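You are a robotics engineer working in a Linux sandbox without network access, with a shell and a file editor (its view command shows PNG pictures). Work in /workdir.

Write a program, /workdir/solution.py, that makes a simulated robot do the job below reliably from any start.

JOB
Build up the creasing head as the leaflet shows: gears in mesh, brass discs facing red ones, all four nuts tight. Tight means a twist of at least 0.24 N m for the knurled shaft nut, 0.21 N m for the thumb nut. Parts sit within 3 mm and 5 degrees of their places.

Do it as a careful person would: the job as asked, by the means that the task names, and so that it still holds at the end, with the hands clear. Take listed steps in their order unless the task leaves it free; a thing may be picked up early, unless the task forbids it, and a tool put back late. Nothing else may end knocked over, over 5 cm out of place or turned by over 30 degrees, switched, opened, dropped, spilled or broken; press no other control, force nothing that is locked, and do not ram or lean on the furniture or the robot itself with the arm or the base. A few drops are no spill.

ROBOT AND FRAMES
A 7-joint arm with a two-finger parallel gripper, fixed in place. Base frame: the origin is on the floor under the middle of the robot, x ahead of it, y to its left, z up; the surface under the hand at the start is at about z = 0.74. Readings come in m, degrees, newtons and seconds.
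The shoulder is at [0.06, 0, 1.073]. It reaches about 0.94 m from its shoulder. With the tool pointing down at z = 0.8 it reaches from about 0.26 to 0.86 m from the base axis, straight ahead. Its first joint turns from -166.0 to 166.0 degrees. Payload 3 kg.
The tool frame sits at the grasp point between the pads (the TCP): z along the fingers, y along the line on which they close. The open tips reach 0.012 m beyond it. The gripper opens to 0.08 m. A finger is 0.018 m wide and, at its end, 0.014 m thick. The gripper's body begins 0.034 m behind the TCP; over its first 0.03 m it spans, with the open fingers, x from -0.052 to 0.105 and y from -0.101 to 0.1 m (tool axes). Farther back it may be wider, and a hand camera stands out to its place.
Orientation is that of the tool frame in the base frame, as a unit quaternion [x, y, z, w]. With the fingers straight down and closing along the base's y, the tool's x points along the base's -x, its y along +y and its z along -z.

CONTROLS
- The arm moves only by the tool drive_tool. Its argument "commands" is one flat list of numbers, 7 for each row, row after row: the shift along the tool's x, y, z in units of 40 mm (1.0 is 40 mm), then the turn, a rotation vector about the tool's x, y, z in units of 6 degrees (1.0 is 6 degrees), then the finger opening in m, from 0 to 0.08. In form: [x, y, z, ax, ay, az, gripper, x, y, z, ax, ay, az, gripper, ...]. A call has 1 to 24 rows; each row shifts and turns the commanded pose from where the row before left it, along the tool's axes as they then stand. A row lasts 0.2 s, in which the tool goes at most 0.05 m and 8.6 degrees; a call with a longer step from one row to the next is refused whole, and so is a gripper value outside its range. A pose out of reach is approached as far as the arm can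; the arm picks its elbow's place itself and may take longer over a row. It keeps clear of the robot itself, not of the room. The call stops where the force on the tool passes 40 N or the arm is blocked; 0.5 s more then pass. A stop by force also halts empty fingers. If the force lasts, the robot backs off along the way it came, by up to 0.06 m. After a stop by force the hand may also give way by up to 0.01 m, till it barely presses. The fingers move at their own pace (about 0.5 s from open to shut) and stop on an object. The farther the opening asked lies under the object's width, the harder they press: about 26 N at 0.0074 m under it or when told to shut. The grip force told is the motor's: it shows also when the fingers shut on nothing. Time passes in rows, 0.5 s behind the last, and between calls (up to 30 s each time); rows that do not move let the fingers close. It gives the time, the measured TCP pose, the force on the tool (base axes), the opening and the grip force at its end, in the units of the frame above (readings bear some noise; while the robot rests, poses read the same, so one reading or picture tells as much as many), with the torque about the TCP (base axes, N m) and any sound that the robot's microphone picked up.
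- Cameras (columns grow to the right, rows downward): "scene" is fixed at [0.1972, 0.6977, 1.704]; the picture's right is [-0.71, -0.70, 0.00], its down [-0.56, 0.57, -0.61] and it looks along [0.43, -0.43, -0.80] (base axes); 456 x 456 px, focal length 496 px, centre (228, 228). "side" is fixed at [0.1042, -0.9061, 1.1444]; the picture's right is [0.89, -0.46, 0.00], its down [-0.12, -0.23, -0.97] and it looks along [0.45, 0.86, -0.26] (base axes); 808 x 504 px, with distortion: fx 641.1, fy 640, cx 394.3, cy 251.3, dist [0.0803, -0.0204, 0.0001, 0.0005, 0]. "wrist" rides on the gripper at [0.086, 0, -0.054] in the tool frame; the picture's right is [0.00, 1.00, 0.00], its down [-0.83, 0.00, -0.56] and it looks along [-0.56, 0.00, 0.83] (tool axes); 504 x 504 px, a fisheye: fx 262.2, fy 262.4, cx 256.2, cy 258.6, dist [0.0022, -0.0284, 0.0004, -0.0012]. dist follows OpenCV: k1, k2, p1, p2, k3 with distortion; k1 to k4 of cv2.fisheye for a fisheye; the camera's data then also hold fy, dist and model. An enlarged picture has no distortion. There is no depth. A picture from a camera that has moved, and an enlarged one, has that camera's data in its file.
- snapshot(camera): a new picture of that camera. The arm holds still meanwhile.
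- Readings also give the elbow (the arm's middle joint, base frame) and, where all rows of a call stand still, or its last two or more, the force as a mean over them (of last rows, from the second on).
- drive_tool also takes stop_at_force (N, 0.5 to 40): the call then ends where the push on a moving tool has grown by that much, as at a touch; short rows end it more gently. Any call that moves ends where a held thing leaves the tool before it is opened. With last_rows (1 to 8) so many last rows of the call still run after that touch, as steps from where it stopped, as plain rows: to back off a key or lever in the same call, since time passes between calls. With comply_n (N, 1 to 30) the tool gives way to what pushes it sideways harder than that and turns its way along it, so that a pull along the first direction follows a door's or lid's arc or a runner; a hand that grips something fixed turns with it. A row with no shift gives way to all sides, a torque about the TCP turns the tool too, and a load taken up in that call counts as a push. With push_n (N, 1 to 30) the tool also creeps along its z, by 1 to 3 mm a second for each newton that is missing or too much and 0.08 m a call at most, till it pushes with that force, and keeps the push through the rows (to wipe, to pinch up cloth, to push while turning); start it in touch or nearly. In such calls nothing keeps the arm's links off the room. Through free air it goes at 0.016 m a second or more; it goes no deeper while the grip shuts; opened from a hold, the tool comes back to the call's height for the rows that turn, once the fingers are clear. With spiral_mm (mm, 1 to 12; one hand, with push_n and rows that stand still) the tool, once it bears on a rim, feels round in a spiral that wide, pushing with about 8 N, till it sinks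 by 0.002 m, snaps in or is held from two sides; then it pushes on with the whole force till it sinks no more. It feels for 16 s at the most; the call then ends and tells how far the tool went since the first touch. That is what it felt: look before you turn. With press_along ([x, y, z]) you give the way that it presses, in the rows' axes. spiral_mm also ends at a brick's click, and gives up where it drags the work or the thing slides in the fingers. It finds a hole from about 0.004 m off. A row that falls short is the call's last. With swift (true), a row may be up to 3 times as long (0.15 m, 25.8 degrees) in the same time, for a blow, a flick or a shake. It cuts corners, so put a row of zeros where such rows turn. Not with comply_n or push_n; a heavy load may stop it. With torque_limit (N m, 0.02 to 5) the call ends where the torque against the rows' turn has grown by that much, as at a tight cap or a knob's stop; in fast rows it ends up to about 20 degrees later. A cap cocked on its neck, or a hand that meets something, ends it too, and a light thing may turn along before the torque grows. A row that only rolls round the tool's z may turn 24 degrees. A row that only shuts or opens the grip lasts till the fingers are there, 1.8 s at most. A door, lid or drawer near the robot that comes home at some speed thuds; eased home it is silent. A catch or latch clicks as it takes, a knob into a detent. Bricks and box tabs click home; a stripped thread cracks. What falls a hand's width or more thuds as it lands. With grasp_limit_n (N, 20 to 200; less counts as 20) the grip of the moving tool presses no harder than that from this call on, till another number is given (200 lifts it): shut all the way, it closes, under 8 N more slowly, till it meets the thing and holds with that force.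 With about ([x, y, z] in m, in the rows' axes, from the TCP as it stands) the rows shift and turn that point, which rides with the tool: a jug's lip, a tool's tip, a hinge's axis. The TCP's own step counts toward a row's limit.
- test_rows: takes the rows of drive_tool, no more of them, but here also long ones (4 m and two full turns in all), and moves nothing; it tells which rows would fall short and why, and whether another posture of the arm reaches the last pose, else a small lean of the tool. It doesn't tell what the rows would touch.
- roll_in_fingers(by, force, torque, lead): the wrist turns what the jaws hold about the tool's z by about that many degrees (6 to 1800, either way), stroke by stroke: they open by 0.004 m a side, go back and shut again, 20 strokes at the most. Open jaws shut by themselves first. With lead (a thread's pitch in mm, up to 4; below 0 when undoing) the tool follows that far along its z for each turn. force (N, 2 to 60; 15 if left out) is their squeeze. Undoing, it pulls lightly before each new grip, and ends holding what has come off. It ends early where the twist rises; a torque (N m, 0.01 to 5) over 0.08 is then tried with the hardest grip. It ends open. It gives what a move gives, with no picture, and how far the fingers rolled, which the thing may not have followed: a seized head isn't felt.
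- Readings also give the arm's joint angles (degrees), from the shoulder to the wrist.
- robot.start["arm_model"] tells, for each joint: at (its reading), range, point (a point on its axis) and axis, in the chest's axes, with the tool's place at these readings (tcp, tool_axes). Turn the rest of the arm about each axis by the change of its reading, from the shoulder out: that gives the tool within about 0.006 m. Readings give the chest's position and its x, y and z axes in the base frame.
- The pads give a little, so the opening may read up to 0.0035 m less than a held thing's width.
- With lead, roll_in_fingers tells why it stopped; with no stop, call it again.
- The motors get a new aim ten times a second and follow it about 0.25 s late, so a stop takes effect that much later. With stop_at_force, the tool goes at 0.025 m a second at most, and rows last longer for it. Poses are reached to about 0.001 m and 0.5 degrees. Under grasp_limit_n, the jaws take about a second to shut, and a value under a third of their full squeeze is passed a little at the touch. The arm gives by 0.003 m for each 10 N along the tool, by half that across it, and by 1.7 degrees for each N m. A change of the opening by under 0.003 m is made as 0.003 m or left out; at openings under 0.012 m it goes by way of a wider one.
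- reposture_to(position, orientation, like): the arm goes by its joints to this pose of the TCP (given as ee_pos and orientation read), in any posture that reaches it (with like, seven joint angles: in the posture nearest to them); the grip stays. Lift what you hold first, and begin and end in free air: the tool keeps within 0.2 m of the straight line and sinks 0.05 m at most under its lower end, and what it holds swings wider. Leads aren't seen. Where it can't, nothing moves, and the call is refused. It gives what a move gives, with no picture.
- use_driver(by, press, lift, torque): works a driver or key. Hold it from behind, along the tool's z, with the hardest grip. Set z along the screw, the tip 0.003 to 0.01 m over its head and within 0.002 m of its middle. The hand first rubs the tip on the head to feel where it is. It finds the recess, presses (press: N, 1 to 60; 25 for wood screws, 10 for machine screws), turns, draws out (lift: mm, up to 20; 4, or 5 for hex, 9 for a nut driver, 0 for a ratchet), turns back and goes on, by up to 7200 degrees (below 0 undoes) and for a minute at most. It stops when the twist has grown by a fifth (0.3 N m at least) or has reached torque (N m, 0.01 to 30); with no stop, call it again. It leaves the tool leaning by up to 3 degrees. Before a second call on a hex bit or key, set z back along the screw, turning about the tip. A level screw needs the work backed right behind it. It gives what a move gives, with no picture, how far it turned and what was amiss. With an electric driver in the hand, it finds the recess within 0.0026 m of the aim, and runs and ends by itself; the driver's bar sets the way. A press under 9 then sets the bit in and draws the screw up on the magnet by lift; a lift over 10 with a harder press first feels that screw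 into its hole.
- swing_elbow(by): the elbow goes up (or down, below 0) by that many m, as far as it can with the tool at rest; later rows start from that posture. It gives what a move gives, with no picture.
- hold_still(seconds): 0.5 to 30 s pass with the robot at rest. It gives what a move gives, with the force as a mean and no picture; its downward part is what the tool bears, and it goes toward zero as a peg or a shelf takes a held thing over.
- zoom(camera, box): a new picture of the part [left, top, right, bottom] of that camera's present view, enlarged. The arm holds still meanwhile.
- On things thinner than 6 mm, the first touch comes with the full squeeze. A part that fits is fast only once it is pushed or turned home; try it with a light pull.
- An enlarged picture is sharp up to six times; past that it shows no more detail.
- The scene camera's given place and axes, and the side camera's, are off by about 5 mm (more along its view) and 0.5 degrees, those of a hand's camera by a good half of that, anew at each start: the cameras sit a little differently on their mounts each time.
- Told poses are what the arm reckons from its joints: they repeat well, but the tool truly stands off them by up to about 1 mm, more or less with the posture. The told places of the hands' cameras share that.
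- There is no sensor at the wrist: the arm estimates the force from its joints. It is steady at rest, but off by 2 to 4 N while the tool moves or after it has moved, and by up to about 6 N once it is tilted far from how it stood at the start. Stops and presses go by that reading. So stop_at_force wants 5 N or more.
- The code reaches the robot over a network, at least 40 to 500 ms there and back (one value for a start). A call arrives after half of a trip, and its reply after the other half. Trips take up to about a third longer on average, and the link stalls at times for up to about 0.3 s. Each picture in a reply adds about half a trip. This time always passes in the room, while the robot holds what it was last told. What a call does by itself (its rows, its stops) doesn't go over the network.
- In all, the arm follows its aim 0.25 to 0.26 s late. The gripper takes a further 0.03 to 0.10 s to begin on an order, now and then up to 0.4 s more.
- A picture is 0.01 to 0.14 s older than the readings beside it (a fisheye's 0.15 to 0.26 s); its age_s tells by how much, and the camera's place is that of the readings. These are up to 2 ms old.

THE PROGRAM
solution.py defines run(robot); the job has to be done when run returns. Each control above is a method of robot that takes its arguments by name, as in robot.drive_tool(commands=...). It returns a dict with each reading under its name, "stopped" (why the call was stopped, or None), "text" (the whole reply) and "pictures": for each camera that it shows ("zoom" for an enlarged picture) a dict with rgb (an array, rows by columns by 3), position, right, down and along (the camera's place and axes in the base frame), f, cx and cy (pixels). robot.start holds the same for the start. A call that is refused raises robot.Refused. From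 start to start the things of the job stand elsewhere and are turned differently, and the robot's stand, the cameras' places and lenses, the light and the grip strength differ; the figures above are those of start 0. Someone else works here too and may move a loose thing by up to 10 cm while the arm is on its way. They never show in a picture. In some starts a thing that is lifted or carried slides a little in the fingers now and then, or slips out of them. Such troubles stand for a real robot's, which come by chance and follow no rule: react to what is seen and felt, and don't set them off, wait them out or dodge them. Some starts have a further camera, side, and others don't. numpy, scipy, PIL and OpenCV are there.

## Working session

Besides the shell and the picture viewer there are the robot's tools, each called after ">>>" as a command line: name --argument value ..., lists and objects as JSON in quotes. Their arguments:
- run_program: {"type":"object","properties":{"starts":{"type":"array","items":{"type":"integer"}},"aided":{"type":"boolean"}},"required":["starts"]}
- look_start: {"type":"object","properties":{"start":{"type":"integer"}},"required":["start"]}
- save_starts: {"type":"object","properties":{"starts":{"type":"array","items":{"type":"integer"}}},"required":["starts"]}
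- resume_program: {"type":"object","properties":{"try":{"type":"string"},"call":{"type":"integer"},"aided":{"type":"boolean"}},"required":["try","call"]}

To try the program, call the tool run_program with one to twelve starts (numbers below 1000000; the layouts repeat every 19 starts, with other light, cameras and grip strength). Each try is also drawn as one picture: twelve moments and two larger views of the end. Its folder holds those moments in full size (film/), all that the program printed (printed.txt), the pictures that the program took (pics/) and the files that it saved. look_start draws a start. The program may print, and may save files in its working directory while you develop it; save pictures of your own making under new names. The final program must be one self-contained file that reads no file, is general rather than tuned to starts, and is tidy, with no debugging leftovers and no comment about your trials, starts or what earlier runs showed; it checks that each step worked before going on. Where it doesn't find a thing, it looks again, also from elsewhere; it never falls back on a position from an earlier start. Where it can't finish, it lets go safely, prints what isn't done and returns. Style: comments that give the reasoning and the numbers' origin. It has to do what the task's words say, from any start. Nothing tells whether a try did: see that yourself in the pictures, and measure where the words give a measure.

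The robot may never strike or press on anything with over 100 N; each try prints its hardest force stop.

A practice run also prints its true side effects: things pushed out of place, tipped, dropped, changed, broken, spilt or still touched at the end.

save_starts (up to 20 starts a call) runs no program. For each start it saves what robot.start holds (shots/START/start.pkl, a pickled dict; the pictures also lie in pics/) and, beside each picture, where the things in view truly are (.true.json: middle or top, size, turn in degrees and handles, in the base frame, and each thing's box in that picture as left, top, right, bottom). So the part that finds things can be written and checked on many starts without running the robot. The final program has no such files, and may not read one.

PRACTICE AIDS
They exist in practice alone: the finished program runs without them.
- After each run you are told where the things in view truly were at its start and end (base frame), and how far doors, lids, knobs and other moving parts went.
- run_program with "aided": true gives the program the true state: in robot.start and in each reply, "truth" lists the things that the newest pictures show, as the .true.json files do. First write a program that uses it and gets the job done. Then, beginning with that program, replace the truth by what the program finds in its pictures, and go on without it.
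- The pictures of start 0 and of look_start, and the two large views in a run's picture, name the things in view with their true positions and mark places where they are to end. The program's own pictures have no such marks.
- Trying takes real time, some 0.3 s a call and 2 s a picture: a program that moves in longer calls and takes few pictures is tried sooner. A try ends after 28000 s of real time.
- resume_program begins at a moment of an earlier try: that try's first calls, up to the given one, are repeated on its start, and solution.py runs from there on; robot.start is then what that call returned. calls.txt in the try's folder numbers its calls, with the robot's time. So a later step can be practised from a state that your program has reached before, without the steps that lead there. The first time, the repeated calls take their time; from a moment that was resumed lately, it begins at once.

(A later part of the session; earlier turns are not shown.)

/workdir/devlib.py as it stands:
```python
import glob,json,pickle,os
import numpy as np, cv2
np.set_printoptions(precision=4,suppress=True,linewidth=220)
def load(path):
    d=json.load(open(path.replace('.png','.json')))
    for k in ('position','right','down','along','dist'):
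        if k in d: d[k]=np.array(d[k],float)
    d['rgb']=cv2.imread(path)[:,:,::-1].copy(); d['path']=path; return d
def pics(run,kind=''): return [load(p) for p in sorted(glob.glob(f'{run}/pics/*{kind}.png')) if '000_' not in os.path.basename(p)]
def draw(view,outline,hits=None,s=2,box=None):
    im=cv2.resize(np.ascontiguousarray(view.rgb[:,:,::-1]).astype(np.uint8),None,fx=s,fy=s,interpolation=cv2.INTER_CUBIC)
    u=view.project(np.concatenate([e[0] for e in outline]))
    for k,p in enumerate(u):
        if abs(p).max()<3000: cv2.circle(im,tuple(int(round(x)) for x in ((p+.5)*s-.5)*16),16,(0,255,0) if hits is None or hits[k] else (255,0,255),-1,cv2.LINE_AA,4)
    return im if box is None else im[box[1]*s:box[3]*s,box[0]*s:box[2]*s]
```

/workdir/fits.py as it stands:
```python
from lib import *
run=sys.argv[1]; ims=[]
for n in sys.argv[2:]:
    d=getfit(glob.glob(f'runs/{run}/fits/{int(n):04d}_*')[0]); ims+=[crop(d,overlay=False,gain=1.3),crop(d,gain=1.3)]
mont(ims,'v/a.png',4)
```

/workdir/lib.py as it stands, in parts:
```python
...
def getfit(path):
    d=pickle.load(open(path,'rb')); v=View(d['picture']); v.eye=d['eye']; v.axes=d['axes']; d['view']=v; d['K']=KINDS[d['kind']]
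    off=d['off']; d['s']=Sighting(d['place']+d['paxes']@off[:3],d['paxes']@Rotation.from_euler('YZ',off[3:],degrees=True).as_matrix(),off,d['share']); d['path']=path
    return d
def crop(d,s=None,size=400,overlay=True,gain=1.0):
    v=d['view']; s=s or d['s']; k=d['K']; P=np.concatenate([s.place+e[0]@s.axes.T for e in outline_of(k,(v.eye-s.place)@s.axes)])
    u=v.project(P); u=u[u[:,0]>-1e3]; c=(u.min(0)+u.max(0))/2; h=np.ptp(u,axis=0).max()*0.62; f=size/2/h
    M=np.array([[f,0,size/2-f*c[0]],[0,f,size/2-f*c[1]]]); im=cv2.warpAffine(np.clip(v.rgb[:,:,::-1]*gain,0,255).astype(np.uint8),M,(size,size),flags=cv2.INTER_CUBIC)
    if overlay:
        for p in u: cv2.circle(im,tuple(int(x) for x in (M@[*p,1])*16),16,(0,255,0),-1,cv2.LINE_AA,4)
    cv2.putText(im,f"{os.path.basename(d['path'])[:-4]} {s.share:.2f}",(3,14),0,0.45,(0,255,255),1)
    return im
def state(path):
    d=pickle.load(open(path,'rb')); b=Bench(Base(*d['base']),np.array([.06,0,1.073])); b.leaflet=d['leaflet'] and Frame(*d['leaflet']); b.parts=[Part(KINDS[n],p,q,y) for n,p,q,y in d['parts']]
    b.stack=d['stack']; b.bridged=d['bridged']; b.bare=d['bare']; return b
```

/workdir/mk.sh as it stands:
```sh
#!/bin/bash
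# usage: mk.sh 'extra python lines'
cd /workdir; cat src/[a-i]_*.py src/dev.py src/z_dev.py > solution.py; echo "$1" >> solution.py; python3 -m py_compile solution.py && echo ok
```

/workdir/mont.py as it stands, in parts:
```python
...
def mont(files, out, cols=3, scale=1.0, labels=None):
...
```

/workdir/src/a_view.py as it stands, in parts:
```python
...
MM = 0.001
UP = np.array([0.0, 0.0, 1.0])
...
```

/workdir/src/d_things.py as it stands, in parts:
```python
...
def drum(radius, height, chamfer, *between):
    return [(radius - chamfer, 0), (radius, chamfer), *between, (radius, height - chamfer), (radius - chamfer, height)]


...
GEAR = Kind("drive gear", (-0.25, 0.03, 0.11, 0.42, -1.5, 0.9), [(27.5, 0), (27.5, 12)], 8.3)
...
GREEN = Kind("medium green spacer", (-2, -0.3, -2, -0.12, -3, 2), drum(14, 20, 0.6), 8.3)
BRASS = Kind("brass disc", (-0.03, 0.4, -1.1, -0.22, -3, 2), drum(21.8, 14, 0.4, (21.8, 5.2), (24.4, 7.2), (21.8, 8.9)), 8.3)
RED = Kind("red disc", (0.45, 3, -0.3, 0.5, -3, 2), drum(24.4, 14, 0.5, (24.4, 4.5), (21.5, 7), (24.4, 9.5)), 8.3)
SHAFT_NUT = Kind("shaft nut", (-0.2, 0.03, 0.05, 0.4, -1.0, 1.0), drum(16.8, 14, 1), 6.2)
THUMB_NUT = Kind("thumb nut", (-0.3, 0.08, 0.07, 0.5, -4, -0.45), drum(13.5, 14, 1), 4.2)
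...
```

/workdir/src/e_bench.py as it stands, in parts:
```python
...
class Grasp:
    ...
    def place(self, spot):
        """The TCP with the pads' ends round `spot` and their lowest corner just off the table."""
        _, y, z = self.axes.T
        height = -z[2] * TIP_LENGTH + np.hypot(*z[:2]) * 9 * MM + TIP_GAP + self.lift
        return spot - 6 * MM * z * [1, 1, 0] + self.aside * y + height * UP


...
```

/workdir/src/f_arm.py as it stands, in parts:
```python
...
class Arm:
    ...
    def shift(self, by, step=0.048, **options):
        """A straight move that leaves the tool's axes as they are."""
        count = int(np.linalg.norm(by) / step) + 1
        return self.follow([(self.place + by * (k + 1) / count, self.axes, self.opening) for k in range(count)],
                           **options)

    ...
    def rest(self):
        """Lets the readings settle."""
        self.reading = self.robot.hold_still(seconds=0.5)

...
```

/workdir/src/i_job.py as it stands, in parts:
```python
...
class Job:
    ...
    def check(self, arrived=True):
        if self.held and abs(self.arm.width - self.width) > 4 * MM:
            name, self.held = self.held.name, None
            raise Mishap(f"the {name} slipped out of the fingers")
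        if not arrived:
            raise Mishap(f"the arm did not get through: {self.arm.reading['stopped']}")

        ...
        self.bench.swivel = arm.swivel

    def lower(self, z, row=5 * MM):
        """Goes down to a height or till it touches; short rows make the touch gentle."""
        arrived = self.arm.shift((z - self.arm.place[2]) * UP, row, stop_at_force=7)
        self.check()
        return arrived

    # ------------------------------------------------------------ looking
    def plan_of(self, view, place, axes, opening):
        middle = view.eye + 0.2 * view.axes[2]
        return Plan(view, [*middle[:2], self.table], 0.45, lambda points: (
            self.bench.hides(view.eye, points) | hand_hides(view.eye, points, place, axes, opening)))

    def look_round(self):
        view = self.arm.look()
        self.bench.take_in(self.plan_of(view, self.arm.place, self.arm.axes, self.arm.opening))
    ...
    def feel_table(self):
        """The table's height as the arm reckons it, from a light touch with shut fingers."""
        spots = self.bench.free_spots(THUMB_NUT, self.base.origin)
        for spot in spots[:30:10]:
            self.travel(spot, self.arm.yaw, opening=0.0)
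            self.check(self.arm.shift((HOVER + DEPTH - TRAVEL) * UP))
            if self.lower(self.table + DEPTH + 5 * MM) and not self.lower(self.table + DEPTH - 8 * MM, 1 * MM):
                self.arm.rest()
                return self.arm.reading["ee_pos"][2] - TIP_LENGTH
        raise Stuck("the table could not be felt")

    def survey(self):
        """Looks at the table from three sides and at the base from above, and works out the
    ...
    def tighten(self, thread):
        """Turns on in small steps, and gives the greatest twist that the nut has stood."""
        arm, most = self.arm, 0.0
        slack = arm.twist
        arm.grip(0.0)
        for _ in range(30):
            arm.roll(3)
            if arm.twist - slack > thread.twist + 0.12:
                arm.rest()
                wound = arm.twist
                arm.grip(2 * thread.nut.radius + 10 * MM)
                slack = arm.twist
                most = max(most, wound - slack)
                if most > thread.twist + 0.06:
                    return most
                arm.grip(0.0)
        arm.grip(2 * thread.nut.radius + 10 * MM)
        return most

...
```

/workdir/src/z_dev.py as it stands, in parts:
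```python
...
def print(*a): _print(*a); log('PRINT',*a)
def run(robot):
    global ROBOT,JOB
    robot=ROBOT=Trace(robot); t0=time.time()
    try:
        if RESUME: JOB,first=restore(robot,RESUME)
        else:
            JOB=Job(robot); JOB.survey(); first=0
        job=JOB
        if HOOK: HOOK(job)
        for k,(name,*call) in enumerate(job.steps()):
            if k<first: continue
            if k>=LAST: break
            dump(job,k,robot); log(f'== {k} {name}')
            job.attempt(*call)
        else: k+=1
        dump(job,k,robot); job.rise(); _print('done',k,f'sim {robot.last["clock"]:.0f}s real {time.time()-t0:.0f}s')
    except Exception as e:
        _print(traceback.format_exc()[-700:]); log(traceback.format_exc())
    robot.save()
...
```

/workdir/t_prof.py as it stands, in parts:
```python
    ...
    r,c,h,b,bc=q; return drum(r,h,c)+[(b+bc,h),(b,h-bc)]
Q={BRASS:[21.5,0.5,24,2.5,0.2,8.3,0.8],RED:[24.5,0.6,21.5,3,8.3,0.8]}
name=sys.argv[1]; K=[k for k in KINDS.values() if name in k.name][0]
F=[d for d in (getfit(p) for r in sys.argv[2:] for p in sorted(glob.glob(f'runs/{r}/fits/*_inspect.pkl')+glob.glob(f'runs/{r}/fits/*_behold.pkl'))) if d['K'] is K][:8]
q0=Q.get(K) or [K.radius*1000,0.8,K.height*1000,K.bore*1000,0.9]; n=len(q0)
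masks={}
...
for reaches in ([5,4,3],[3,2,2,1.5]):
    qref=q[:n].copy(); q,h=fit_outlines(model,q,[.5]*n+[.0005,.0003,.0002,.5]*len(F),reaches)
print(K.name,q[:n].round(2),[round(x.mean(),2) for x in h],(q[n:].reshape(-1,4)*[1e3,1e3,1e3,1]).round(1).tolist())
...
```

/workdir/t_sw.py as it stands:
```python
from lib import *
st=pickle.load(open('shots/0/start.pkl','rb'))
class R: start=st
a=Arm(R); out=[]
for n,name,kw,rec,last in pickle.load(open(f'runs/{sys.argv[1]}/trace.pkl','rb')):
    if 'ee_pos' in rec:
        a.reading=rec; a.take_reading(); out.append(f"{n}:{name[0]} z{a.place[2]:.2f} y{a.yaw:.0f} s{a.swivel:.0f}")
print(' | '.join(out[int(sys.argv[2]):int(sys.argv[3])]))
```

```bash
cd /workdir; cut -c1-150 runs/019_start0/log.txt | grep -v -e "==" -e let_go | head -90; python3 t_sw.py 019_start0 0 40; wc -l solution.py
```

```text
[179 324s] choose long yellow spacer at [-60.5, -203.7] doubt 2.8 yaw 90 tilt 0 op 44 lift 0 aside 0 room 5.0
[183 332s]    hover long yellow spacer share 0.74 [-0.2, -4.5, -0.1] [-0.0, -0.0]
[186 338s] take width 0.0269 grip 26.0 z 0.7535 F [ 0.1 -1.3  0.9] swivel 10
[189 342s]    inspect long yellow spacer share 0.91 [-0.2, -0.4, 0.4] [0.2, 0.0]
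[196 353s]    behold long yellow spacer share 0.63 [-0.3, 0.3, -0.7] [0.0, -0.0]
[196 353s] choose long yellow spacer at [28.4, -146.1] doubt 2.5 yaw 112 tilt -16 op 44 lift 0 aside 0 room 4.3
[200 361s]    hover long yellow spacer share 0.76 [-0.7, 2.1, -0.0] [-0.0, 0.0]
[203 367s] take width 0.027 grip 26.6 z 0.756 F [-0.2 -0.7  1.3] swivel 8
[209 378s] set_down [-145.0, -160.0] z 0.7556
[209 378s] choose long yellow spacer at [-145.0, -160.0] doubt 8.0 yaw 90 tilt 0 op 44 lift 0 aside 0 room 5.0
[213 384s]    hover long yellow spacer share 0.76 [0.0, -4.8, -0.1] [0.0, 0.0]
[216 390s] take width 0.027 grip 26.0 z 0.7538 F [ 0.9 -0.3  1.3] swivel 3
[219 394s]    inspect long yellow spacer share 0.90 [0.4, -0.5, -0.0] [0.3, 0.0]
[226 405s]    behold long yellow spacer share 0.59 [0.1, 0.0, -0.1] [-0.0, -0.0]
[226 405s] choose red disc at [214.1, 8.8] doubt 2.6 yaw 22 tilt -8 op 65 lift 0 aside 0 room 5.0
[230 412s]    hover red disc share 0.75 [-3.2, -1.8, -0.0] [0.0, -0.0]
[233 418s] take width 0.0478 grip 26.7 z 0.755 F [ 0.  -1.3  2.6] swivel 13
[239 430s] set_down [-145.0, 80.0] z 0.7542
[239 430s] choose red disc at [-145.0, 80.0] doubt 8.0 yaw 90 tilt 0 op 65 lift 0 aside 0 room 5.0
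[243 436s]    hover red disc share 0.73 [-0.7, -2.4, -0.1] [-0.0, -0.0]
[246 443s] take width 0.0466 grip 26.5 z 0.7534 F [ 0.9 -2.1  1.9] swivel 6
[249 447s]    inspect red disc share 0.89 [1.4, -0.5, 0.1] [0.2, -0.0]
[256 459s]    behold red disc share 0.70 [-0.2, -0.5, -0.7] [-0.0, 0.0]
[256 459s] choose brass disc at [-25.4, 344.9] doubt 3.3 yaw 90 tilt 0 op 65 lift 0 aside 0 room 5.0
[260 466s]    hover brass disc share 0.75 [0.3, -0.9, 0.0] [0.0, 0.0]
[263 473s] take width 0.0475 grip 25.9 z 0.7537 F [-0.4 -2.6  1. ] swivel 15
[266 477s]    inspect brass disc share 0.79 [-0.8, -0.5, 0.5] [0.1, -0.0]
[273 489s]    behold brass disc share 0.56 [-0.1, 0.5, 0.7] [-0.0, -0.0]
[273 489s] choose medium green spacer at [-99.6, -278.4] doubt 1.6 yaw 90 tilt 0 op 44 lift 0 aside 0 room 5.0
[276 494s]    hover medium green spacer share 0.73 [0.7, -1.4, -0.1] [0.0, 0.0]
[279 500s] take width 0.0275 grip 25.9 z 0.7541 F [-0.4 -2.1  1.2] swivel 0
[282 505s]    inspect medium green spacer share 0.86 [0.6, -0.5, -0.2] [0.4, -0.0]
[289 517s]    behold medium green spacer share 0.64 [0.0, 0.3, -0.1] [-0.0, 0.0]
[289 517s] choose medium green spacer at [76.4, 338.2] doubt 1.9 yaw 90 tilt 0 op 44 lift 0 aside 0 room 5.0
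[293 524s]    hover medium green spacer share 0.76 [-0.5, -3.0, -0.0] [0.0, 0.0]
[296 530s] take width 0.0274 grip 26.2 z 0.7544 F [-0.1 -2.1  0.7] swivel 16
[299 534s]    inspect medium green spacer share 0.89 [0.7, -0.5, -0.1] [-0.1, -0.0]
[306 545s]    behold medium green spacer share 0.71 [0.2, 0.0, -0.1] [0.0, -0.0]
[306 545s] choose red disc at [76.1, 42.7] doubt 4.4 yaw 165 tilt -12 op 65 lift 0 aside 0 room 3.5
[310 554s]    hover red disc share 0.72 [-1.0, -1.1, -0.0] [0.0, 0.0]
[313 560s] take width 0.0478 grip 25.5 z 0.7552 F [ 0.4 -2.8  2.4] swivel 13
[319 572s] set_down [-145.0, 170.0] z 0.7548
[319 572s] choose red disc at [-145.0, 170.0] doubt 8.0 yaw 90 tilt 0 op 65 lift 0 aside 0 room 5.0
[323 579s]    hover red disc share 0.77 [0.4, -0.9, -0.1] [0.0, -0.0]
[326 585s] take width 0.047 grip 26.3 z 0.7534 F [ 1.6 -2.2  0.6] swivel 8
[329 589s]    inspect red disc share 0.88 [0.6, -0.5, 0.1] [0.1, -0.0]
[336 600s]    behold red disc share 0.81 [-0.4, -0.8, -0.6] [0.0, 0.0]
[336 600s] choose brass disc at [-166.9, 442.2] doubt 3.1 yaw 90 tilt 0 op 65 lift 0 aside 0 room 5.0
[340 607s]    hover brass disc share 0.76 [-0.9, -1.3, 0.0] [0.0, 0.0]
[343 614s] take width 0.0474 grip 25.9 z 0.7538 F [ 0.4 -3.1  1.7] swivel 11
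[346 619s]    inspect brass disc share 0.76 [-0.8, -0.5, 0.4] [0.2, -0.0]
[353 630s]    behold brass disc share 0.69 [-0.0, 0.2, 0.4] [-0.0, -0.0]
[353 630s] choose shaft nut at [177.1, 80.8] doubt 1.8 yaw 90 tilt 0 op 50 lift 0 aside 0 room 5.0
[357 637s]    hover shaft nut share 0.55 [0.3, -3.2, 0.0] [-0.0, -0.0]
[360 644s] take width 0.0333 grip 25.9 z 0.7537 F [ 1.1 -4.   1.8] swivel 11
[363 648s]    inspect shaft nut share 0.75 [-1.0, -0.5, 1.0] [0.4, -0.0]
[366 653s] PRINT Trying again: the shaft nut did not go over the tip.
[369 655s]    inspect shaft nut share 0.73 [-1.0, -0.5, 1.0] [-0.1, 0.0]
[378 672s] start_nut underside 0.8848
[483 824s] run_down z 0.8881 yaw 44
[526 869s] tighten 0.25 yaw 50
[529 872s]    behold shaft nut share 0.61 [0.1, 0.6, 0.2] [-0.0, 0.0]
[536 888s] run_down z 0.8887 yaw 121
[579 932s] tighten 0.21 yaw 50
[582 935s]    behold shaft nut share 0.57 [-0.0, 0.6, 0.2] [-0.0, -0.0]
[594 958s] run_down z 0.8897 yaw 62
[631 996s] tighten 0.13 yaw 50
[634 999s]    behold shaft nut share 0.59 [0.2, 0.4, 0.1] [0.0, 0.0]
[641 1016s] run_down z 0.8890 yaw 62
[681 1056s] tighten 0.20 yaw 50
[684 1059s]    behold shaft nut share 0.59 [0.0, 0.6, 0.1] [-0.0, 0.0]
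[686 1069s] Traceback (most recent call last):
  File "solution.py", line 1584, in run
    job.attempt(*call)
    ~~~~~~~~~~~^^^^^^^
  File "solution.py", line 1484, in attempt
    return action(*arguments)
  File "solution.py", line 1470, in put_nut
    raise Stuck(f"the {thread.nut.name} does not get tight")
<run_path>.Stuck: the shaft nut does not get tight

180:d z0.98 y90 s11 | 181:s z0.98 y90 s5 | 182:d z0.80 y90 s10 | 184:d z0.80 y90 s10 | 185:d z0.75 y90 s10 | 186:d z0.75 y90 s10 | 187:d z0.98 y90 s4 | 188:d z0.98 y90 s9 | 190:d z0.98 y90 s9 | 191:d z0.93 y90 s10 | 192:d z0.89 y90 s12 | 193:d z0.89 y90 s12 | 194:d z0.98 y90 s9 | 195:d z0.98 y-0 s0 | 197:d z0.98 y113 s14 | 198:s z0.98 y112 s6 | 199:d z0.80 y113 s8 | 201:d z0.80 y112 s7 | 202:d z0.76 y113 s8 | 203:d z0.76 y113 s8 | 204:d z0.98 y112 s6 | 205:d z0.98 y112 s-0 | 206:d z0.80 y112 s4 | 207:d z0.77 y112 s5 | 208:d z0.76 y112 s5 | 209:d z0.76 y112 s5 | 210:d z0.98 y112 s-0 | 211:d z0.98 y90 s-2 | 212:d z0.80 y90 s3 | 214:d z0.80 y90 s3 | 215:d z0.75 y90 s3 | 216:d z0.75 y90 s3 | 217:d z0.98 y90 s-2 | 218:d z0.98 y90 s7 | 220:d z0.98 y90 s7 | 221:d z0.93 y90 s8 | 222:d z0.89 y90 s9 | 223:d z0.89 y90 s9 | 224:d z0.98 y90 s7 | 225:d z0.98 y0 s0
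1591 solution.py
```

```bash
cd /workdir; cat > tr.py <<'EOF'
from lib import *
for n,name,kw,rec,last in pickle.load(open(f'runs/{sys.argv[1]}/trace.pkl','rb')):
    if int(sys.argv[2])<=n<=int(sys.argv[3]) and 'ee_pos' in rec:
        A=Rotation.from_quat(rec['orientation']).as_matrix(); c=np.array(kw.get('commands',[0]*7)).reshape(-1,7)
        print(n,name[0],len(c),(c[:,:3].sum(0)*40).round(1).tolist(),round(c[:,5].sum()*6),'|',(np.array(rec['ee_pos'])*1000).round(1).tolist(),round(np.degrees(np.arctan2(-A[0,1],A[1,1])),1),rec['contact_force'],rec['torque'][2],rec['gripper_width'],(rec['stopped'] or '')[8:40],*[v for k,v in rec.items() if 'sound' in k or 'heard' in k])
EOF
python3 tr.py 019_start0 364 382; python3 tr.py 019_start0 478 526 | cut -d'|' -f2 | cut -d']' -f2,3 | tr '\n' ';'
```

```text
364 d 1 [0.2, -1.2, 0.0] 0 | [661.2, 25.8, 978.5] 140.0 [1.3, -1.2, -1.1] 0.12 0.0333 
365 d 3 [0.0, 0.0, 46.4] 0 | [660.9, 25.7, 932.4] 140.0 [-0.2, -1.0, 0.1] 0.19 0.0333 
366 d 7 [0.0, 0.0, 30.0] 0 | [660.8, 25.9, 904.8] 140.0 [0.4, -2.2, 0.5] 0.01 0.0333 in row 7: the force on the tool 
367 d 2 [0.2, -0.2, -75.2] 0 | [661.1, 26.3, 980.3] 140.0 [1.1, -1.2, -1.6] 0.07 0.0333 
368 d 1 [1.1, 0.7, 0.0] 0 | [661.9, 24.9, 980.0] 140.0 [-0.5, -2.2, -1.4] 0.13 0.0333 
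370 d 1 [-1.8, 0.7, 0.0] 0 | [660.4, 25.1, 979.9] 140.0 [-0.6, -2.9, -1.2] 0.14 0.0333 
371 d 3 [0.0, 0.0, 47.0] 0 | [660.3, 24.7, 932.7] 140.0 [0.4, -2.2, -1.2] 0.01 0.0333 
372 d 7 [0.0, 0.0, 30.0] 0 | [659.9, 25.2, 902.2] 140.0 [1.2, -2.5, -0.2] 0.15 0.0333 
373 d 9 [0.0, 0.0, 8.0] 0 | [659.9, 25.4, 897.9] 140.0 [0.6, -1.1, 0.8] 0.16 0.0333 in row 9: the force on the tool 
374 d 14 [0.6, -2.0, 2.0] 100 | [660.6, 25.5, 897.5] 40.1 [-3.3, 0.1, 2.5] 0.07 0.0333 
375 d 4 [0.0, 0.0, -4.0] 0 | [660.6, 25.5, 897.5] 40.1 [-1.5, 1.0, -5.9] 0.06 0.0333 
376 h 1 [0, 0, 0] 0 | [660.6, 25.5, 897.5] 40.1 [-1.7, 1.0, -5.8] 0.06 0.0333 
377 d 1 [0.0, 0.0, 2.5] 0 | [660.6, 25.5, 897.5] 40.1 [-3.5, 1.1, -1.8] 0.06 0.0333 
378 d 1 [0.0, 0.0, 0.0] 0 | [661.4, 24.6, 897.5] 40.1 [-1.4, -2.0, 0.2] 0.03 0.0432 
379 d 5 [0.0, 0.0, 0.0] -100 | [661.4, 24.5, 897.3] 140.2 [0.3, -1.8, 0.1] 0.06 0.0432 
380 d 1 [-0.2, 1.0, -1.0] 0 | [660.7, 24.3, 898.6] 139.9 [0.4, -1.6, 0.0] 0.13 0.0432 
381 d 1 [0.0, 0.0, 0.0] 0 | [661.0, 24.6, 898.6] 139.9 [0.7, -1.6, 0.0] 0.13 0.0336 
382 d 5 [0.0, 0.0, 0.0] 100 | [659.9, 24.8, 898.2] 39.7 [-4.4, -0.7, -0.4] 0.23 0.0336 
 39.6 [0.8, -1.6, 0.5] 0.08 0.0435 ; 140.3 [1.2, -1.7, 0.7] 0.05 0.0435 ; 139.8 [1.1, -2.4, 0.3] 0.03 0.0435 ; 139.8 [2.0, -1.7, 0.5] -0.01 0.0334 ; 44.0 [0.1, -1.6, 1.2] -0.14 0.033 in row 5: the torque grew by the; 44.0 [0.2, -1.9, 1.2] -0.11 0.0438 ; 140.1 [1.0, -2.2, 1.5] -0.01 0.0438 ; 139.6 [0.1, -2.0, 0.2] -0.02 0.0438 ; 139.8 [-0.3, -1.2, 0.3] -0.25 0.0328 ; 137.2 [0.8, -1.0, -0.3] 0.1 0.0326 ; 134.6 [1.0, -2.1, 0.0] 0.34 0.0326 ; 134.1 [3.2, -1.4, -0.1] 0.18 0.0326 ; 133.8 [0.0, -2.8, 0.0] -0.07 0.0435 ; 134.1 [-0.9, -3.0, 0.5] 0.07 0.0326 ; 131.6 [0.9, -1.6, 1.2] 0.35 0.033 ; 131.2 [1.6, -1.5, 1.1] 0.12 0.033 ; 130.7 [0.6, -1.3, 1.7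] -0.08 0.0438 ; 131.0 [-0.4, -1.6, 2.2] 0.06 0.033 ; 128.4 [0.7, -0.8, 1.6] 0.24 0.0333 ; 125.4 [2.2, -1.4, -0.2] 0.23 0.0334 ; 122.4 [0.8, -1.6, 1.0] 0.17 0.0334 ; 119.2 [1.3, -1.9, 2.0] 0.11 0.0336 ; 116.1 [-2.4, -3.1, 2.3] 0.08 0.0334 ; 113.3 [0.4, -2.4, 0.9] 0.08 0.0334 ; 110.0 [0.5, -2.6, 0.5] -0.1 0.0331 ; 106.8 [1.1, -0.9, 2.7] 0.0 0.0328 ; 104.4 [0.2, -1.8, -0.7] 0.23 0.0326 ; 101.6 [0.9, -2.6, 1.0] 0.42 0.0326 ; 101.3 [-1.3, -3.1, 1.9] 0.31 0.0326 ; 100.9 [-1.2, -2.3, 1.7] 0.07 0.0437 ; 101.0 [-2.2, -2.6, 1.9] 0.16 0.0326 ; 98.5 [0.6, -2.2, 0.5] 0.4 0.033 ; 95.4 [0.9, -1.8, 1.4] 0.36 0.0333 ; 92.4 [-2.0, -3.1, 2.4] 0.37 0.0334 ; 89.1 [0.6, -0.7, -0.3] 0.22 0.0334 ; 86.3 [2.4, -3.5, 0.5] 0.33 0.0336 ; 82.9 [1.9, -2.8, 0.1] 0.1 0.0334 ; 80.2 [-2.9, -0.4, -0.2] 0.15 0.0333 ; 76.9 [-5.4, -1.4, 1.4] 0.05 0.033 ; 74.1 [-2.1, -1.3, 1.4] 0.01 0.0326 ; 71.8 [-3.7, -2.9, 2.6] 0.38 0.0326 ; 68.5 [-1.4, -0.8, 1.1] 0.43 0.033 ; 65.4 [-4.3, -0.6, 0.9] 0.37 0.0333 ; 62.7 [-3.1, 0.8, 0.5] 0.33 0.0333 ; 59.4 [-4.6, -1.6, 1.6] 0.29 0.0334 ; 56.3 [-5.2, -1.5, 1.5] 0.25 0.0336 ; 53.3 [-4.8, 0.6, 0.9] 0.35 0.0336 ; 50.3 [-4.8, -1.8, 2.7] 0.3 0.0334 ; 49.9 [0.3, -3.0, 1.4] 0.16 0.0434 ;
```

```bash
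cd /workdir; python3 - <<'EOF'
s=open('t_prof.py').read()
s=s.replace("q0=Q.get(K)","""for d in F:
    d['s'].place=d['s'].place-d['paxes'][:,2]*d['off'][2]
    if d['who']=='inspect': d['s'].place=d['s'].place+d['paxes'][:,0]*d['off'][2]*1.3
q0=Q.get(K)""").replace("[.0005,.0003,.0002,.5]","[.0005,.0003,.00003,.3]").replace("Q={BRASS:[21.5,0.5,24,2.5,0.2,8.3,0.8]","Q={BRASS:[22,0.5,24.4,2,0.2,8.3,1]").replace("[:8]","[-8:]")
open('t_prof.py','w').write(s)
EOF
for k in brass red shaft yellow green; do python3 t_prof.py $k 019_start0 | sed 's/np.float64//g' | cut -c1-260 | head -3; done; python3 fits.py 019_start0 363 529
```

```text
brass disc [22.03  0.53 24.32  2.06  0.58  8.34  0.99] [(0.83), (0.65), (0.83), (0.8)] [[0.1, 0.0, 0.0, -0.2], [0.0, -0.6, 0.0, -0.1], [0.1, 0.0, 0.0, -0.2], [0.0, -0.5, -0.0, 0.0]]
[-0.4 -0.5  0.2  0.1 -0. ] 0.84
[-0.1 -0.1  0.  -0.   0. ] 0.67
red disc [24.31  0.51 21.67  2.49  8.37  0.99] [(0.88), (0.73), (0.88), (0.8)] [[-0.1, 0.0, 0.0, -0.2], [-0.0, 0.6, -0.0, 0.0], [-0.0, -0.0, 0.0, -0.3], [0.0, 0.7, -0.0, -0.0]]
[ 1.2 -0.5  0.2  0.2 -0. ] 0.9
[-0.3 -0.1 -0.3 -0.   0. ] 0.73
shaft nut [16.92  1.05 14.13  5.91  1.28] [(0.74), (0.67), (0.66), (0.65), (0.66), (0.62)] [[0.1, -0.0, 0.0, -0.4], [0.1, -0.1, 0.0, -0.4], [-0.0, -0.2, -0.0, 0.0], [-0.0, -0.2, -0.0, 0.1], [0.0, -0.1, -0.0, -0.0], [0.0, -0.1, -0.0, -0.0]]
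[ 0.1  0.2 -0.2  0.   0. ] 0.71
[-0.   0.1 -0.3 -0.  -0. ] 0.7
long yellow spacer [14.05  0.63 27.99  8.34  1.  ] [(0.84), (0.62), (0.94), (0.57)] [[0.3, 0.0, 0.0, -0.2], [-0.0, 0.5, -0.0, 0.0], [-0.0, -0.0, -0.0, 0.1], [-0.0, -0.0, -0.0, 0.0]]
[-0.1 -0.4  0.4  0.3  0. ] 0.91
[-0.3  0.1 -0.8  0.  -0. ] 0.68
medium green spacer [13.99  0.64 19.99  8.29  1.01] [(0.92), (0.61), (0.92), (0.67)] [[-0.1, -0.0, -0.0, 0.1], [-0.0, 0.1, 0.0, 0.0], [-0.0, -0.0, 0.0, -0.0], [0.0, 0.1, 0.0, -0.0]]
[ 0.5 -0.5 -0.1  0.4 -0. ] 0.88
[ 0.   0.3  0.  -0.   0. ] 0.63
```

View /workdir/v/a.png

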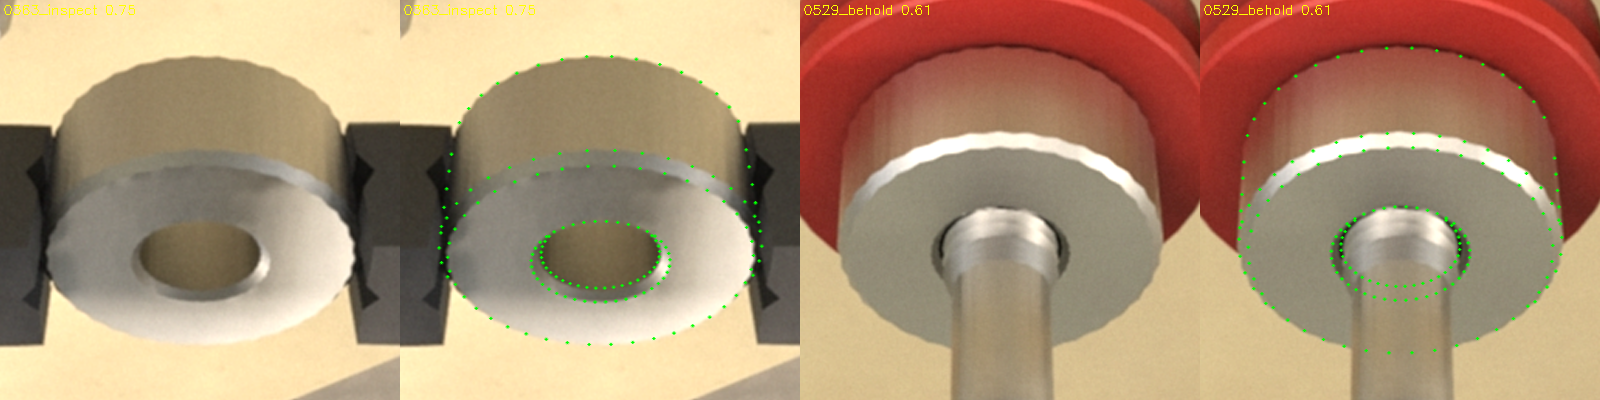

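```bash
cd /workdir; python3 - <<'EOF'
p='/workdir/src/d_things.py'; s=open(p).read()
s=s.replace("drum(21.8, 14, 0.4, (21.8, 5.2), (24.4, 7.2), (21.8, 8.9))","drum(22, 14, 0.5, (22, 5), (24.4, 7.3), (22, 9))").replace("drum(16.8, 14, 1), 6.2)","drum(16.9, 14, 1), 6.1)")
open(p,'w').write(s)
p='/workdir/src/i_job.py'; s=open(p).read()
old=s[s.index("    def lower(self"):s.index("    # ------------------------------------------------------------ looking")]
new='''    def lower(self, z, row=4 * MM):
        """Goes down to a height, and tells whether it got there without bearing on anything.
        A mere rub may stop it too, so it goes on slowly as long as that gains ground."""
        while True:
            before = self.arm.place[2]
            arrived = self.arm.shift((z - before) * UP, row, stop_at_force=7)
            self.check()
            if arrived or before - self.arm.place[2] < 1.5 * MM:
                return arrived
            row = 1 * MM

'''
s=s.replace(old,new)
s=s.replace('''                arm.rest()
                wound = arm.twist''','''                wound = arm.twist''')
open(p,'w').write(s)
p='/workdir/src/z_dev.py'; s=open(p).read()
s=s.replace("JOB.survey(); first=0","JOB.survey(); first=FIRST").replace("LAST=99","LAST=99; FIRST=0")
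open(p,'w').write(s)
EOF
./mk.sh 'FIRST=16; LAST=18'
```

```text
ok
```

>>> run_program --starts '[1,3]'

```text
start 1: the program ran to its end; ended at 284 s after 144 calls; force stops 0; side effects: none; picture: runs/020_start1/film.png
truly, at the start (base frame, m): drive gear middle [0.739, 0.246, 0.746], turned 169.0 degrees; short blue spacer middle [0.683, -0.176, 0.746], turned -97.0 degrees; brass creasing disc middle [0.784, 0.119, 0.747], turned -132.0 degrees; long yellow spacer middle [0.841, -0.032, 0.754], turned -84.0 degrees; brass creasing disc middle [0.575, 0.298, 0.747], turned -147.0 degrees; medium green spacer middle [0.809, 0.044, 0.75], turned 171.0 degrees; brass creasing disc middle [0.614, 0.128, 0.747], turned -146.0 degrees; drive gear middle [0.51, 0.154, 0.746], turned -99.0 degrees; short blue spacer middle [0.799, -0.19, 0.746], turned 101.0 degrees; red grooved disc middle [0.863, -0.226, 0.747], turned -85.0 degrees; long yellow spacer middle [0.543, 0.465, 0.754], turned -124.0 degrees; red grooved disc middle [0.459, -0.287, 0.747], turned -21.0 degrees; medium green spacer middle [0.741, 0.38, 0.75], turned 135.0 degrees; red grooved disc middle [0.571, -0.076, 0.747], turned 51.0 degrees; bridge bar middle [0.488, 0.036, 0.746], turned -173.0 degrees; knurled shaft nut middle [0.401, -0.133, 0.747], turned -40.0 degrees
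truly, at the end (base frame, m): drive gear middle [0.739, 0.246, 0.746], turned 169.0 degrees; short blue spacer middle [0.683, -0.176, 0.746], turned -97.0 degrees; brass creasing disc middle [0.784, 0.119, 0.747], turned -132.0 degrees; long yellow spacer middle [0.841, -0.032, 0.754], turned -84.0 degrees; brass creasing disc middle [0.575, 0.298, 0.747], turned -147.0 degrees; medium green spacer middle [0.809, 0.044, 0.75], turned 171.0 degrees; brass creasing disc middle [0.614, 0.128, 0.747], turned -146.0 degrees; drive gear middle [0.51, 0.154, 0.746], turned -99.0 degrees; short blue spacer middle [0.799, -0.19, 0.746], turned 101.0 degrees; red grooved disc middle [0.863, -0.226, 0.747], turned -85.0 degrees; long yellow spacer middle [0.543, 0.465, 0.754], turned -124.0 degrees; red grooved disc middle [0.459, -0.287, 0.747], turned -21.0 degrees; medium green spacer middle [0.741, 0.38, 0.75], turned 135.0 degrees; red grooved disc middle [0.571, -0.076, 0.747], turned 51.0 degrees; bridge bar middle [0.71, -0.001, 0.905], turned -90.0 degrees; knurled shaft nut middle [0.401, -0.133, 0.747], turned -40.0 degrees
Trying again: the thread did not take the thumb nut.
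done 18 sim 283s real 394s

start 3: the program ran to its end; ended at 242 s after 116 calls; force stops 0; side effects: none; picture: runs/020_start3/film.png
truly, at the start (base frame, m): drive gear middle [0.538, 0.327, 0.746], turned -125.0 degrees; short blue spacer middle [0.867, -0.227, 0.746], turned 5.0 degrees; brass creasing disc middle [0.711, 0.327, 0.747], turned -129.0 degrees; long yellow spacer middle [0.594, -0.087, 0.754], turned 65.0 degrees; brass creasing disc middle [0.552, 0.226, 0.747], turned -8.0 degrees; medium green spacer middle [0.623, -0.303, 0.75], turned -132.0 degrees; brass creasing disc middle [0.502, 0.547, 0.747], turned 66.0 degrees; drive gear middle [0.545, 0.462, 0.746], turned 26.0 degrees; short blue spacer middle [0.551, 0.136, 0.746], turned 34.0 degrees; red grooved disc middle [0.56, 0.057, 0.747], turned -174.0 degrees; long yellow spacer middle [0.746, 0.072, 0.754], turned -163.0 degrees; red grooved disc middle [0.839, 0.078, 0.747], turned -73.0 degrees; medium green spacer middle [0.646, 0.596, 0.75], turned -78.0 degrees; red grooved disc middle [0.416, -0.116, 0.747], turned -6.0 degrees; bridge bar middle [0.451, 0.037, 0.746], turned 79.0 degrees; knurled shaft nut middle [0.657, -0.17, 0.747], turned 110.0 degrees
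truly, at the end (base frame, m): drive gear middle [0.538, 0.327, 0.746], turned -125.0 degrees; short blue spacer middle [0.867, -0.227, 0.746], turned 5.0 degrees; brass creasing disc middle [0.711, 0.327, 0.747], turned -129.0 degrees; long yellow spacer middle [0.594, -0.087, 0.754], turned 65.0 degrees; brass creasing disc middle [0.552, 0.226, 0.747], turned -8.0 degrees; medium green spacer middle [0.623, -0.303, 0.75], turned -132.0 degrees; brass creasing disc middle [0.502, 0.547, 0.747], turned 66.0 degrees; drive gear middle [0.545, 0.462, 0.746], turned 26.0 degrees; short blue spacer middle [0.551, 0.136, 0.746], turned 34.0 degrees; red grooved disc middle [0.56, 0.057, 0.747], turned -174.0 degrees; long yellow spacer middle [0.746, 0.072, 0.754], turned -163.0 degrees; red grooved disc middle [0.839, 0.078, 0.747], turned -73.0 degrees; medium green spacer middle [0.646, 0.596, 0.75], turned -78.0 degrees; red grooved disc middle [0.416, -0.116, 0.747], turned -6.0 degrees; bridge bar middle [0.661, 0.15, 0.905], turned 90.0 degrees; knurled shaft nut middle [0.657, -0.17, 0.747], turned 110.0 degrees
done 18 sim 241s real 328s
```

```bash
cd /workdir; for s in 1 3; do cut -c1-170 runs/020_start$s/log.txt | grep -v -e "==" ; done; python3 tr.py 020_start1 50 75
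```

```text
[22 46s] feel_table 0.7394 was 0.7400 F [-0.1  1.8  1.3]
[22 46s] survey base [710.5, -0.3, 739.4] -0.03 mount [0.9, -1.2, -0.5, 1.4, -4.1, -4.9] parts drive:2 blue:2 yellow:2 green:2 brass:3 red:3 shaft:2 thumb:2 bridge:1
[22 46s] choose bridge bar at [-222.4, 36.2] doubt 4.5 yaw 7 tilt 0 op 46 lift 0 aside 0 room 5.0
[27 62s]    hover bridge bar share 0.60 [-3.6, 0.1, 0.0] [0.0, -0.0]
[30 69s] take width 0.0298 grip 21.0 z 0.7526 F [-1.   1.7  0.8] swivel 5
[33 74s]    inspect bridge bar share 0.64 [0.3, 0.1, 0.1] [0.1, 0.0]
[38 85s] let_go z 0.9117 yaw 90.0
[41 89s]    behold bridge bar share 0.65 [-0.3, 0.0, -0.0] [-0.0, -0.0]
[41 89s] choose thumb nut at [-22.3, 365.2] doubt 5.5 yaw 68 tilt 0 op 43 lift 0 aside 0 room 5.0
[45 96s]    hover thumb nut share 0.60 [-1.7, -3.3, 0.1] [-0.0, -0.0]
[48 103s] take width 0.0269 grip 20.8 z 0.753 F [-0.4  0.6  1.6] swivel 16
[51 108s]    inspect thumb nut share 0.71 [-2.4, 0.1, 1.4] [0.1, 0.0]
[61 128s] PRINT Trying again: the thread did not take the thumb nut.
[65 137s]    inspect thumb nut share 0.70 [-2.8, 0.0, 1.5] [1.6, 0.0]
[75 156s] let_go z 0.9307 yaw -82.0
[75 156s] start_nut underside 0.9196
[135 270s] run_down z 0.9262 yaw 60
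[141 277s] tighten 0.30 yaw 150
[144 283s]    behold thumb nut share 0.43 [0.1, 0.7, 0.3] [0.0, -0.0]
[22 47s] feel_table 0.7390 was 0.7395 F [ 0.4  0.  -0.6]
[22 47s] survey base [659.5, 149.5, 739.0] 0.02 mount [0.2, 2.3, -0.2, -2.6, 1.6, -0.2] parts drive:1 blue:2 yellow:2 green:2 brass:3 red:3 shaft:3 thumb:2 bridge:1
[22 47s] choose bridge bar at [-209.1, -114.0] doubt 4.0 yaw 79 tilt 0 op 46 lift 0 aside 0 room 5.0
[27 62s]    hover bridge bar share 0.73 [-2.3, 1.9, 0.0] [0.0, 1.7]
[30 69s] take width 0.0299 grip 23.8 z 0.7527 F [-0.3 -0.6  3.4] swivel 4
[33 73s]    inspect bridge bar share 0.61 [1.1, -0.1, 0.4] [0.1, 0.1]
[39 89s] let_go z 0.9113 yaw 90.0
[42 94s]    behold bridge bar share 0.63 [0.1, -0.0, 0.4] [-0.0, -0.0]
[42 94s] choose thumb nut at [-25.9, 198.1] doubt 2.4 yaw 82 tilt 0 op 43 lift 0 aside 0 room 3.3
[46 102s]    hover thumb nut share 0.52 [1.0, -1.2, 0.1] [-0.0, 0.0]
[49 109s] take width 0.0274 grip 24.1 z 0.7524 F [-0.2 -0.5  3.7] swivel 6
[52 114s]    inspect thumb nut share 0.60 [-1.9, -0.1, 0.1] [0.1, -0.0]
[62 135s] let_go z 0.9337 yaw -68.5
[62 135s] start_nut underside 0.9192
[107 226s] run_down z 0.9271 yaw -21
[113 235s] tighten 0.38 yaw 163
[116 241s]    behold thumb nut share 0.43 [-0.2, 0.7, 0.3] [-0.0, -0.0]
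50 d 12 [365.2, 94.1, 0.0] -88 | [711.6, -92.1, 978.0] 155.6 [0.3, 1.7, 0.4] 0.07 0.0269 
52 d 1 [-4.0, 0.2, -0.0] 0 | [707.0, -91.5, 977.4] 156.0 [-0.8, 1.0, 0.8] 0.07 0.0269 
53 d 2 [0.0, 0.0, 34.4] 0 | [707.8, -91.1, 943.5] 156.0 [-0.5, 0.0, 1.3] 0.11 0.0269 
54 d 1 [0.0, 0.0, 3.0] 0 | [707.5, -90.9, 940.3] 156.0 [-0.1, 0.3, 0.9] 0.06 0.0269 
55 d 9 [0.0, 0.0, 8.0] 0 | [707.9, -91.4, 937.3] 156.0 [-0.1, -0.4, 1.7] 0.04 0.0269 in row 9: the force on the tool 
56 d 5 [0.0, 0.0, 4.6] 0 | [707.8, -91.3, 937.1] 156.0 [0.3, -0.3, 1.9] 0.04 0.0269 in row 5: the force on the tool 
57 d 24 [1.0, -7.8, 2.1] 183 | [711.9, -92.4, 935.1] -26.3 [-1.0, 1.1, 0.7] 0.01 0.0269 
58 d 7 [0.2, -2.3, 0.2] 56 | [710.6, -94.2, 935.6] -82.1 [-0.8, 0.8, 0.9] 0.1 0.0269 
59 d 4 [0.0, 0.0, -4.0] 0 | [710.2, -94.3, 939.1] -81.9 [-1.2, 1.0, 0.2] 0.0 0.0269 
60 h 1 [0, 0, 0] 0 | [710.3, -94.3, 939.5] -81.9 [-1.1, 0.8, 0.2] 0.03 0.0269 
61 d 1 [0.0, 0.0, 2.5] 0 | [710.2, -93.9, 936.8] -81.9 [-1.0, 1.2, 1.0] 0.0 0.0269 
62 d 2 [0.0, 0.0, -43.1] 0 | [710.1, -94.2, 979.8] -81.9 [-1.9, 0.4, -0.8] -0.01 0.0269 
63 d 24 [-0.0, 1.2, 0.0] -190 | [710.5, -91.8, 979.7] 108.0 [-0.9, 1.5, 1.3] -0.01 0.0269 
64 d 6 [-0.4, -0.2, 0.0] -48 | [709.7, -91.3, 979.0] 155.4 [-0.6, 1.7, 1.2] 0.09 0.0269 
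66 d 1 [-1.7, 1.6, 0.0] 0 | [707.9, -92.2, 979.3] 155.9 [-0.8, 1.7, 1.5] 0.05 0.0269 
67 d 2 [0.0, 0.0, 36.1] 0 | [707.9, -91.9, 943.8] 155.9 [-1.1, 1.6, 0.7] 0.02 0.0269 
68 d 1 [0.0, 0.0, 3.0] 0 | [707.7, -91.6, 940.2] 155.9 [-1.2, 1.6, 0.7] 0.11 0.0269 
69 d 9 [0.0, 0.0, 8.0] 0 | [708.1, -91.6, 933.0] 155.9 [-1.4, 1.3, 0.2] 0.19 0.0268 
70 d 24 [0.6, -8.2, 2.1] 182 | [711.6, -93.2, 930.6] -26.7 [-10.6, 3.0, 0.6] 0.09 0.0268 
71 d 7 [0.2, -2.5, 0.2] 56 | [710.4, -94.1, 930.7] -82.5 [-5.9, 4.3, 0.8] -0.03 0.0268 
72 d 4 [0.0, 0.0, -4.0] 0 | [710.4, -94.2, 930.7] -82.3 [-2.7, 3.8, -6.4] -0.02 0.0268 
73 h 1 [0, 0, 0] 0 | [710.4, -94.2, 930.7] -82.5 [-2.7, 3.8, -6.6] -0.01 0.0268 
74 d 1 [0.0, 0.0, 2.5] 0 | [710.4, -94.2, 930.7] -82.3 [-4.5, 4.1, -1.2] -0.02 0.0268 
75 d 1 [0.0, 0.0, 0.0] 0 | [710.4, -94.1, 930.7] -82.5 [0.0, 1.4, 1.6] -0.01 0.0369 
```

```bash
cd /workdir; python3 - <<'EOF'
from lib import *
ims=[]
for r,ns in (('020_start1',(51,144)),('020_start3',(52,116))):
    for n in ns:
        d=getfit(glob.glob(f'runs/{r}/fits/{n:04d}_*')[0]); ims+=[crop(d,overlay=False,gain=1.8),crop(d,gain=1.8)]
mont(ims,'v/a.png',4)
b=state('runs/020_start3/state16.pkl')
print([(p.kind.name,p.place.round(3).tolist(),round(p.doubt*1000,1)) for p in b.parts if p.kind in (SHAFT_NUT,GEAR)], b.leaflet.origin, b.leaflet.yaw)
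EOF
```

```text
[('shaft nut', [0.758, 0.222, 0.739], np.float64(1.9)), ('drive gear', [0.545, 0.463, 0.739], np.float64(4.3)), ('shaft nut', [0.656, -0.178, 0.739], np.float64(4.7)), ('shaft nut', [0.528, 0.318, 0.739], np.float64(6.0))] [0.8325 0.3835 0.7395] 8.018303538885142
```

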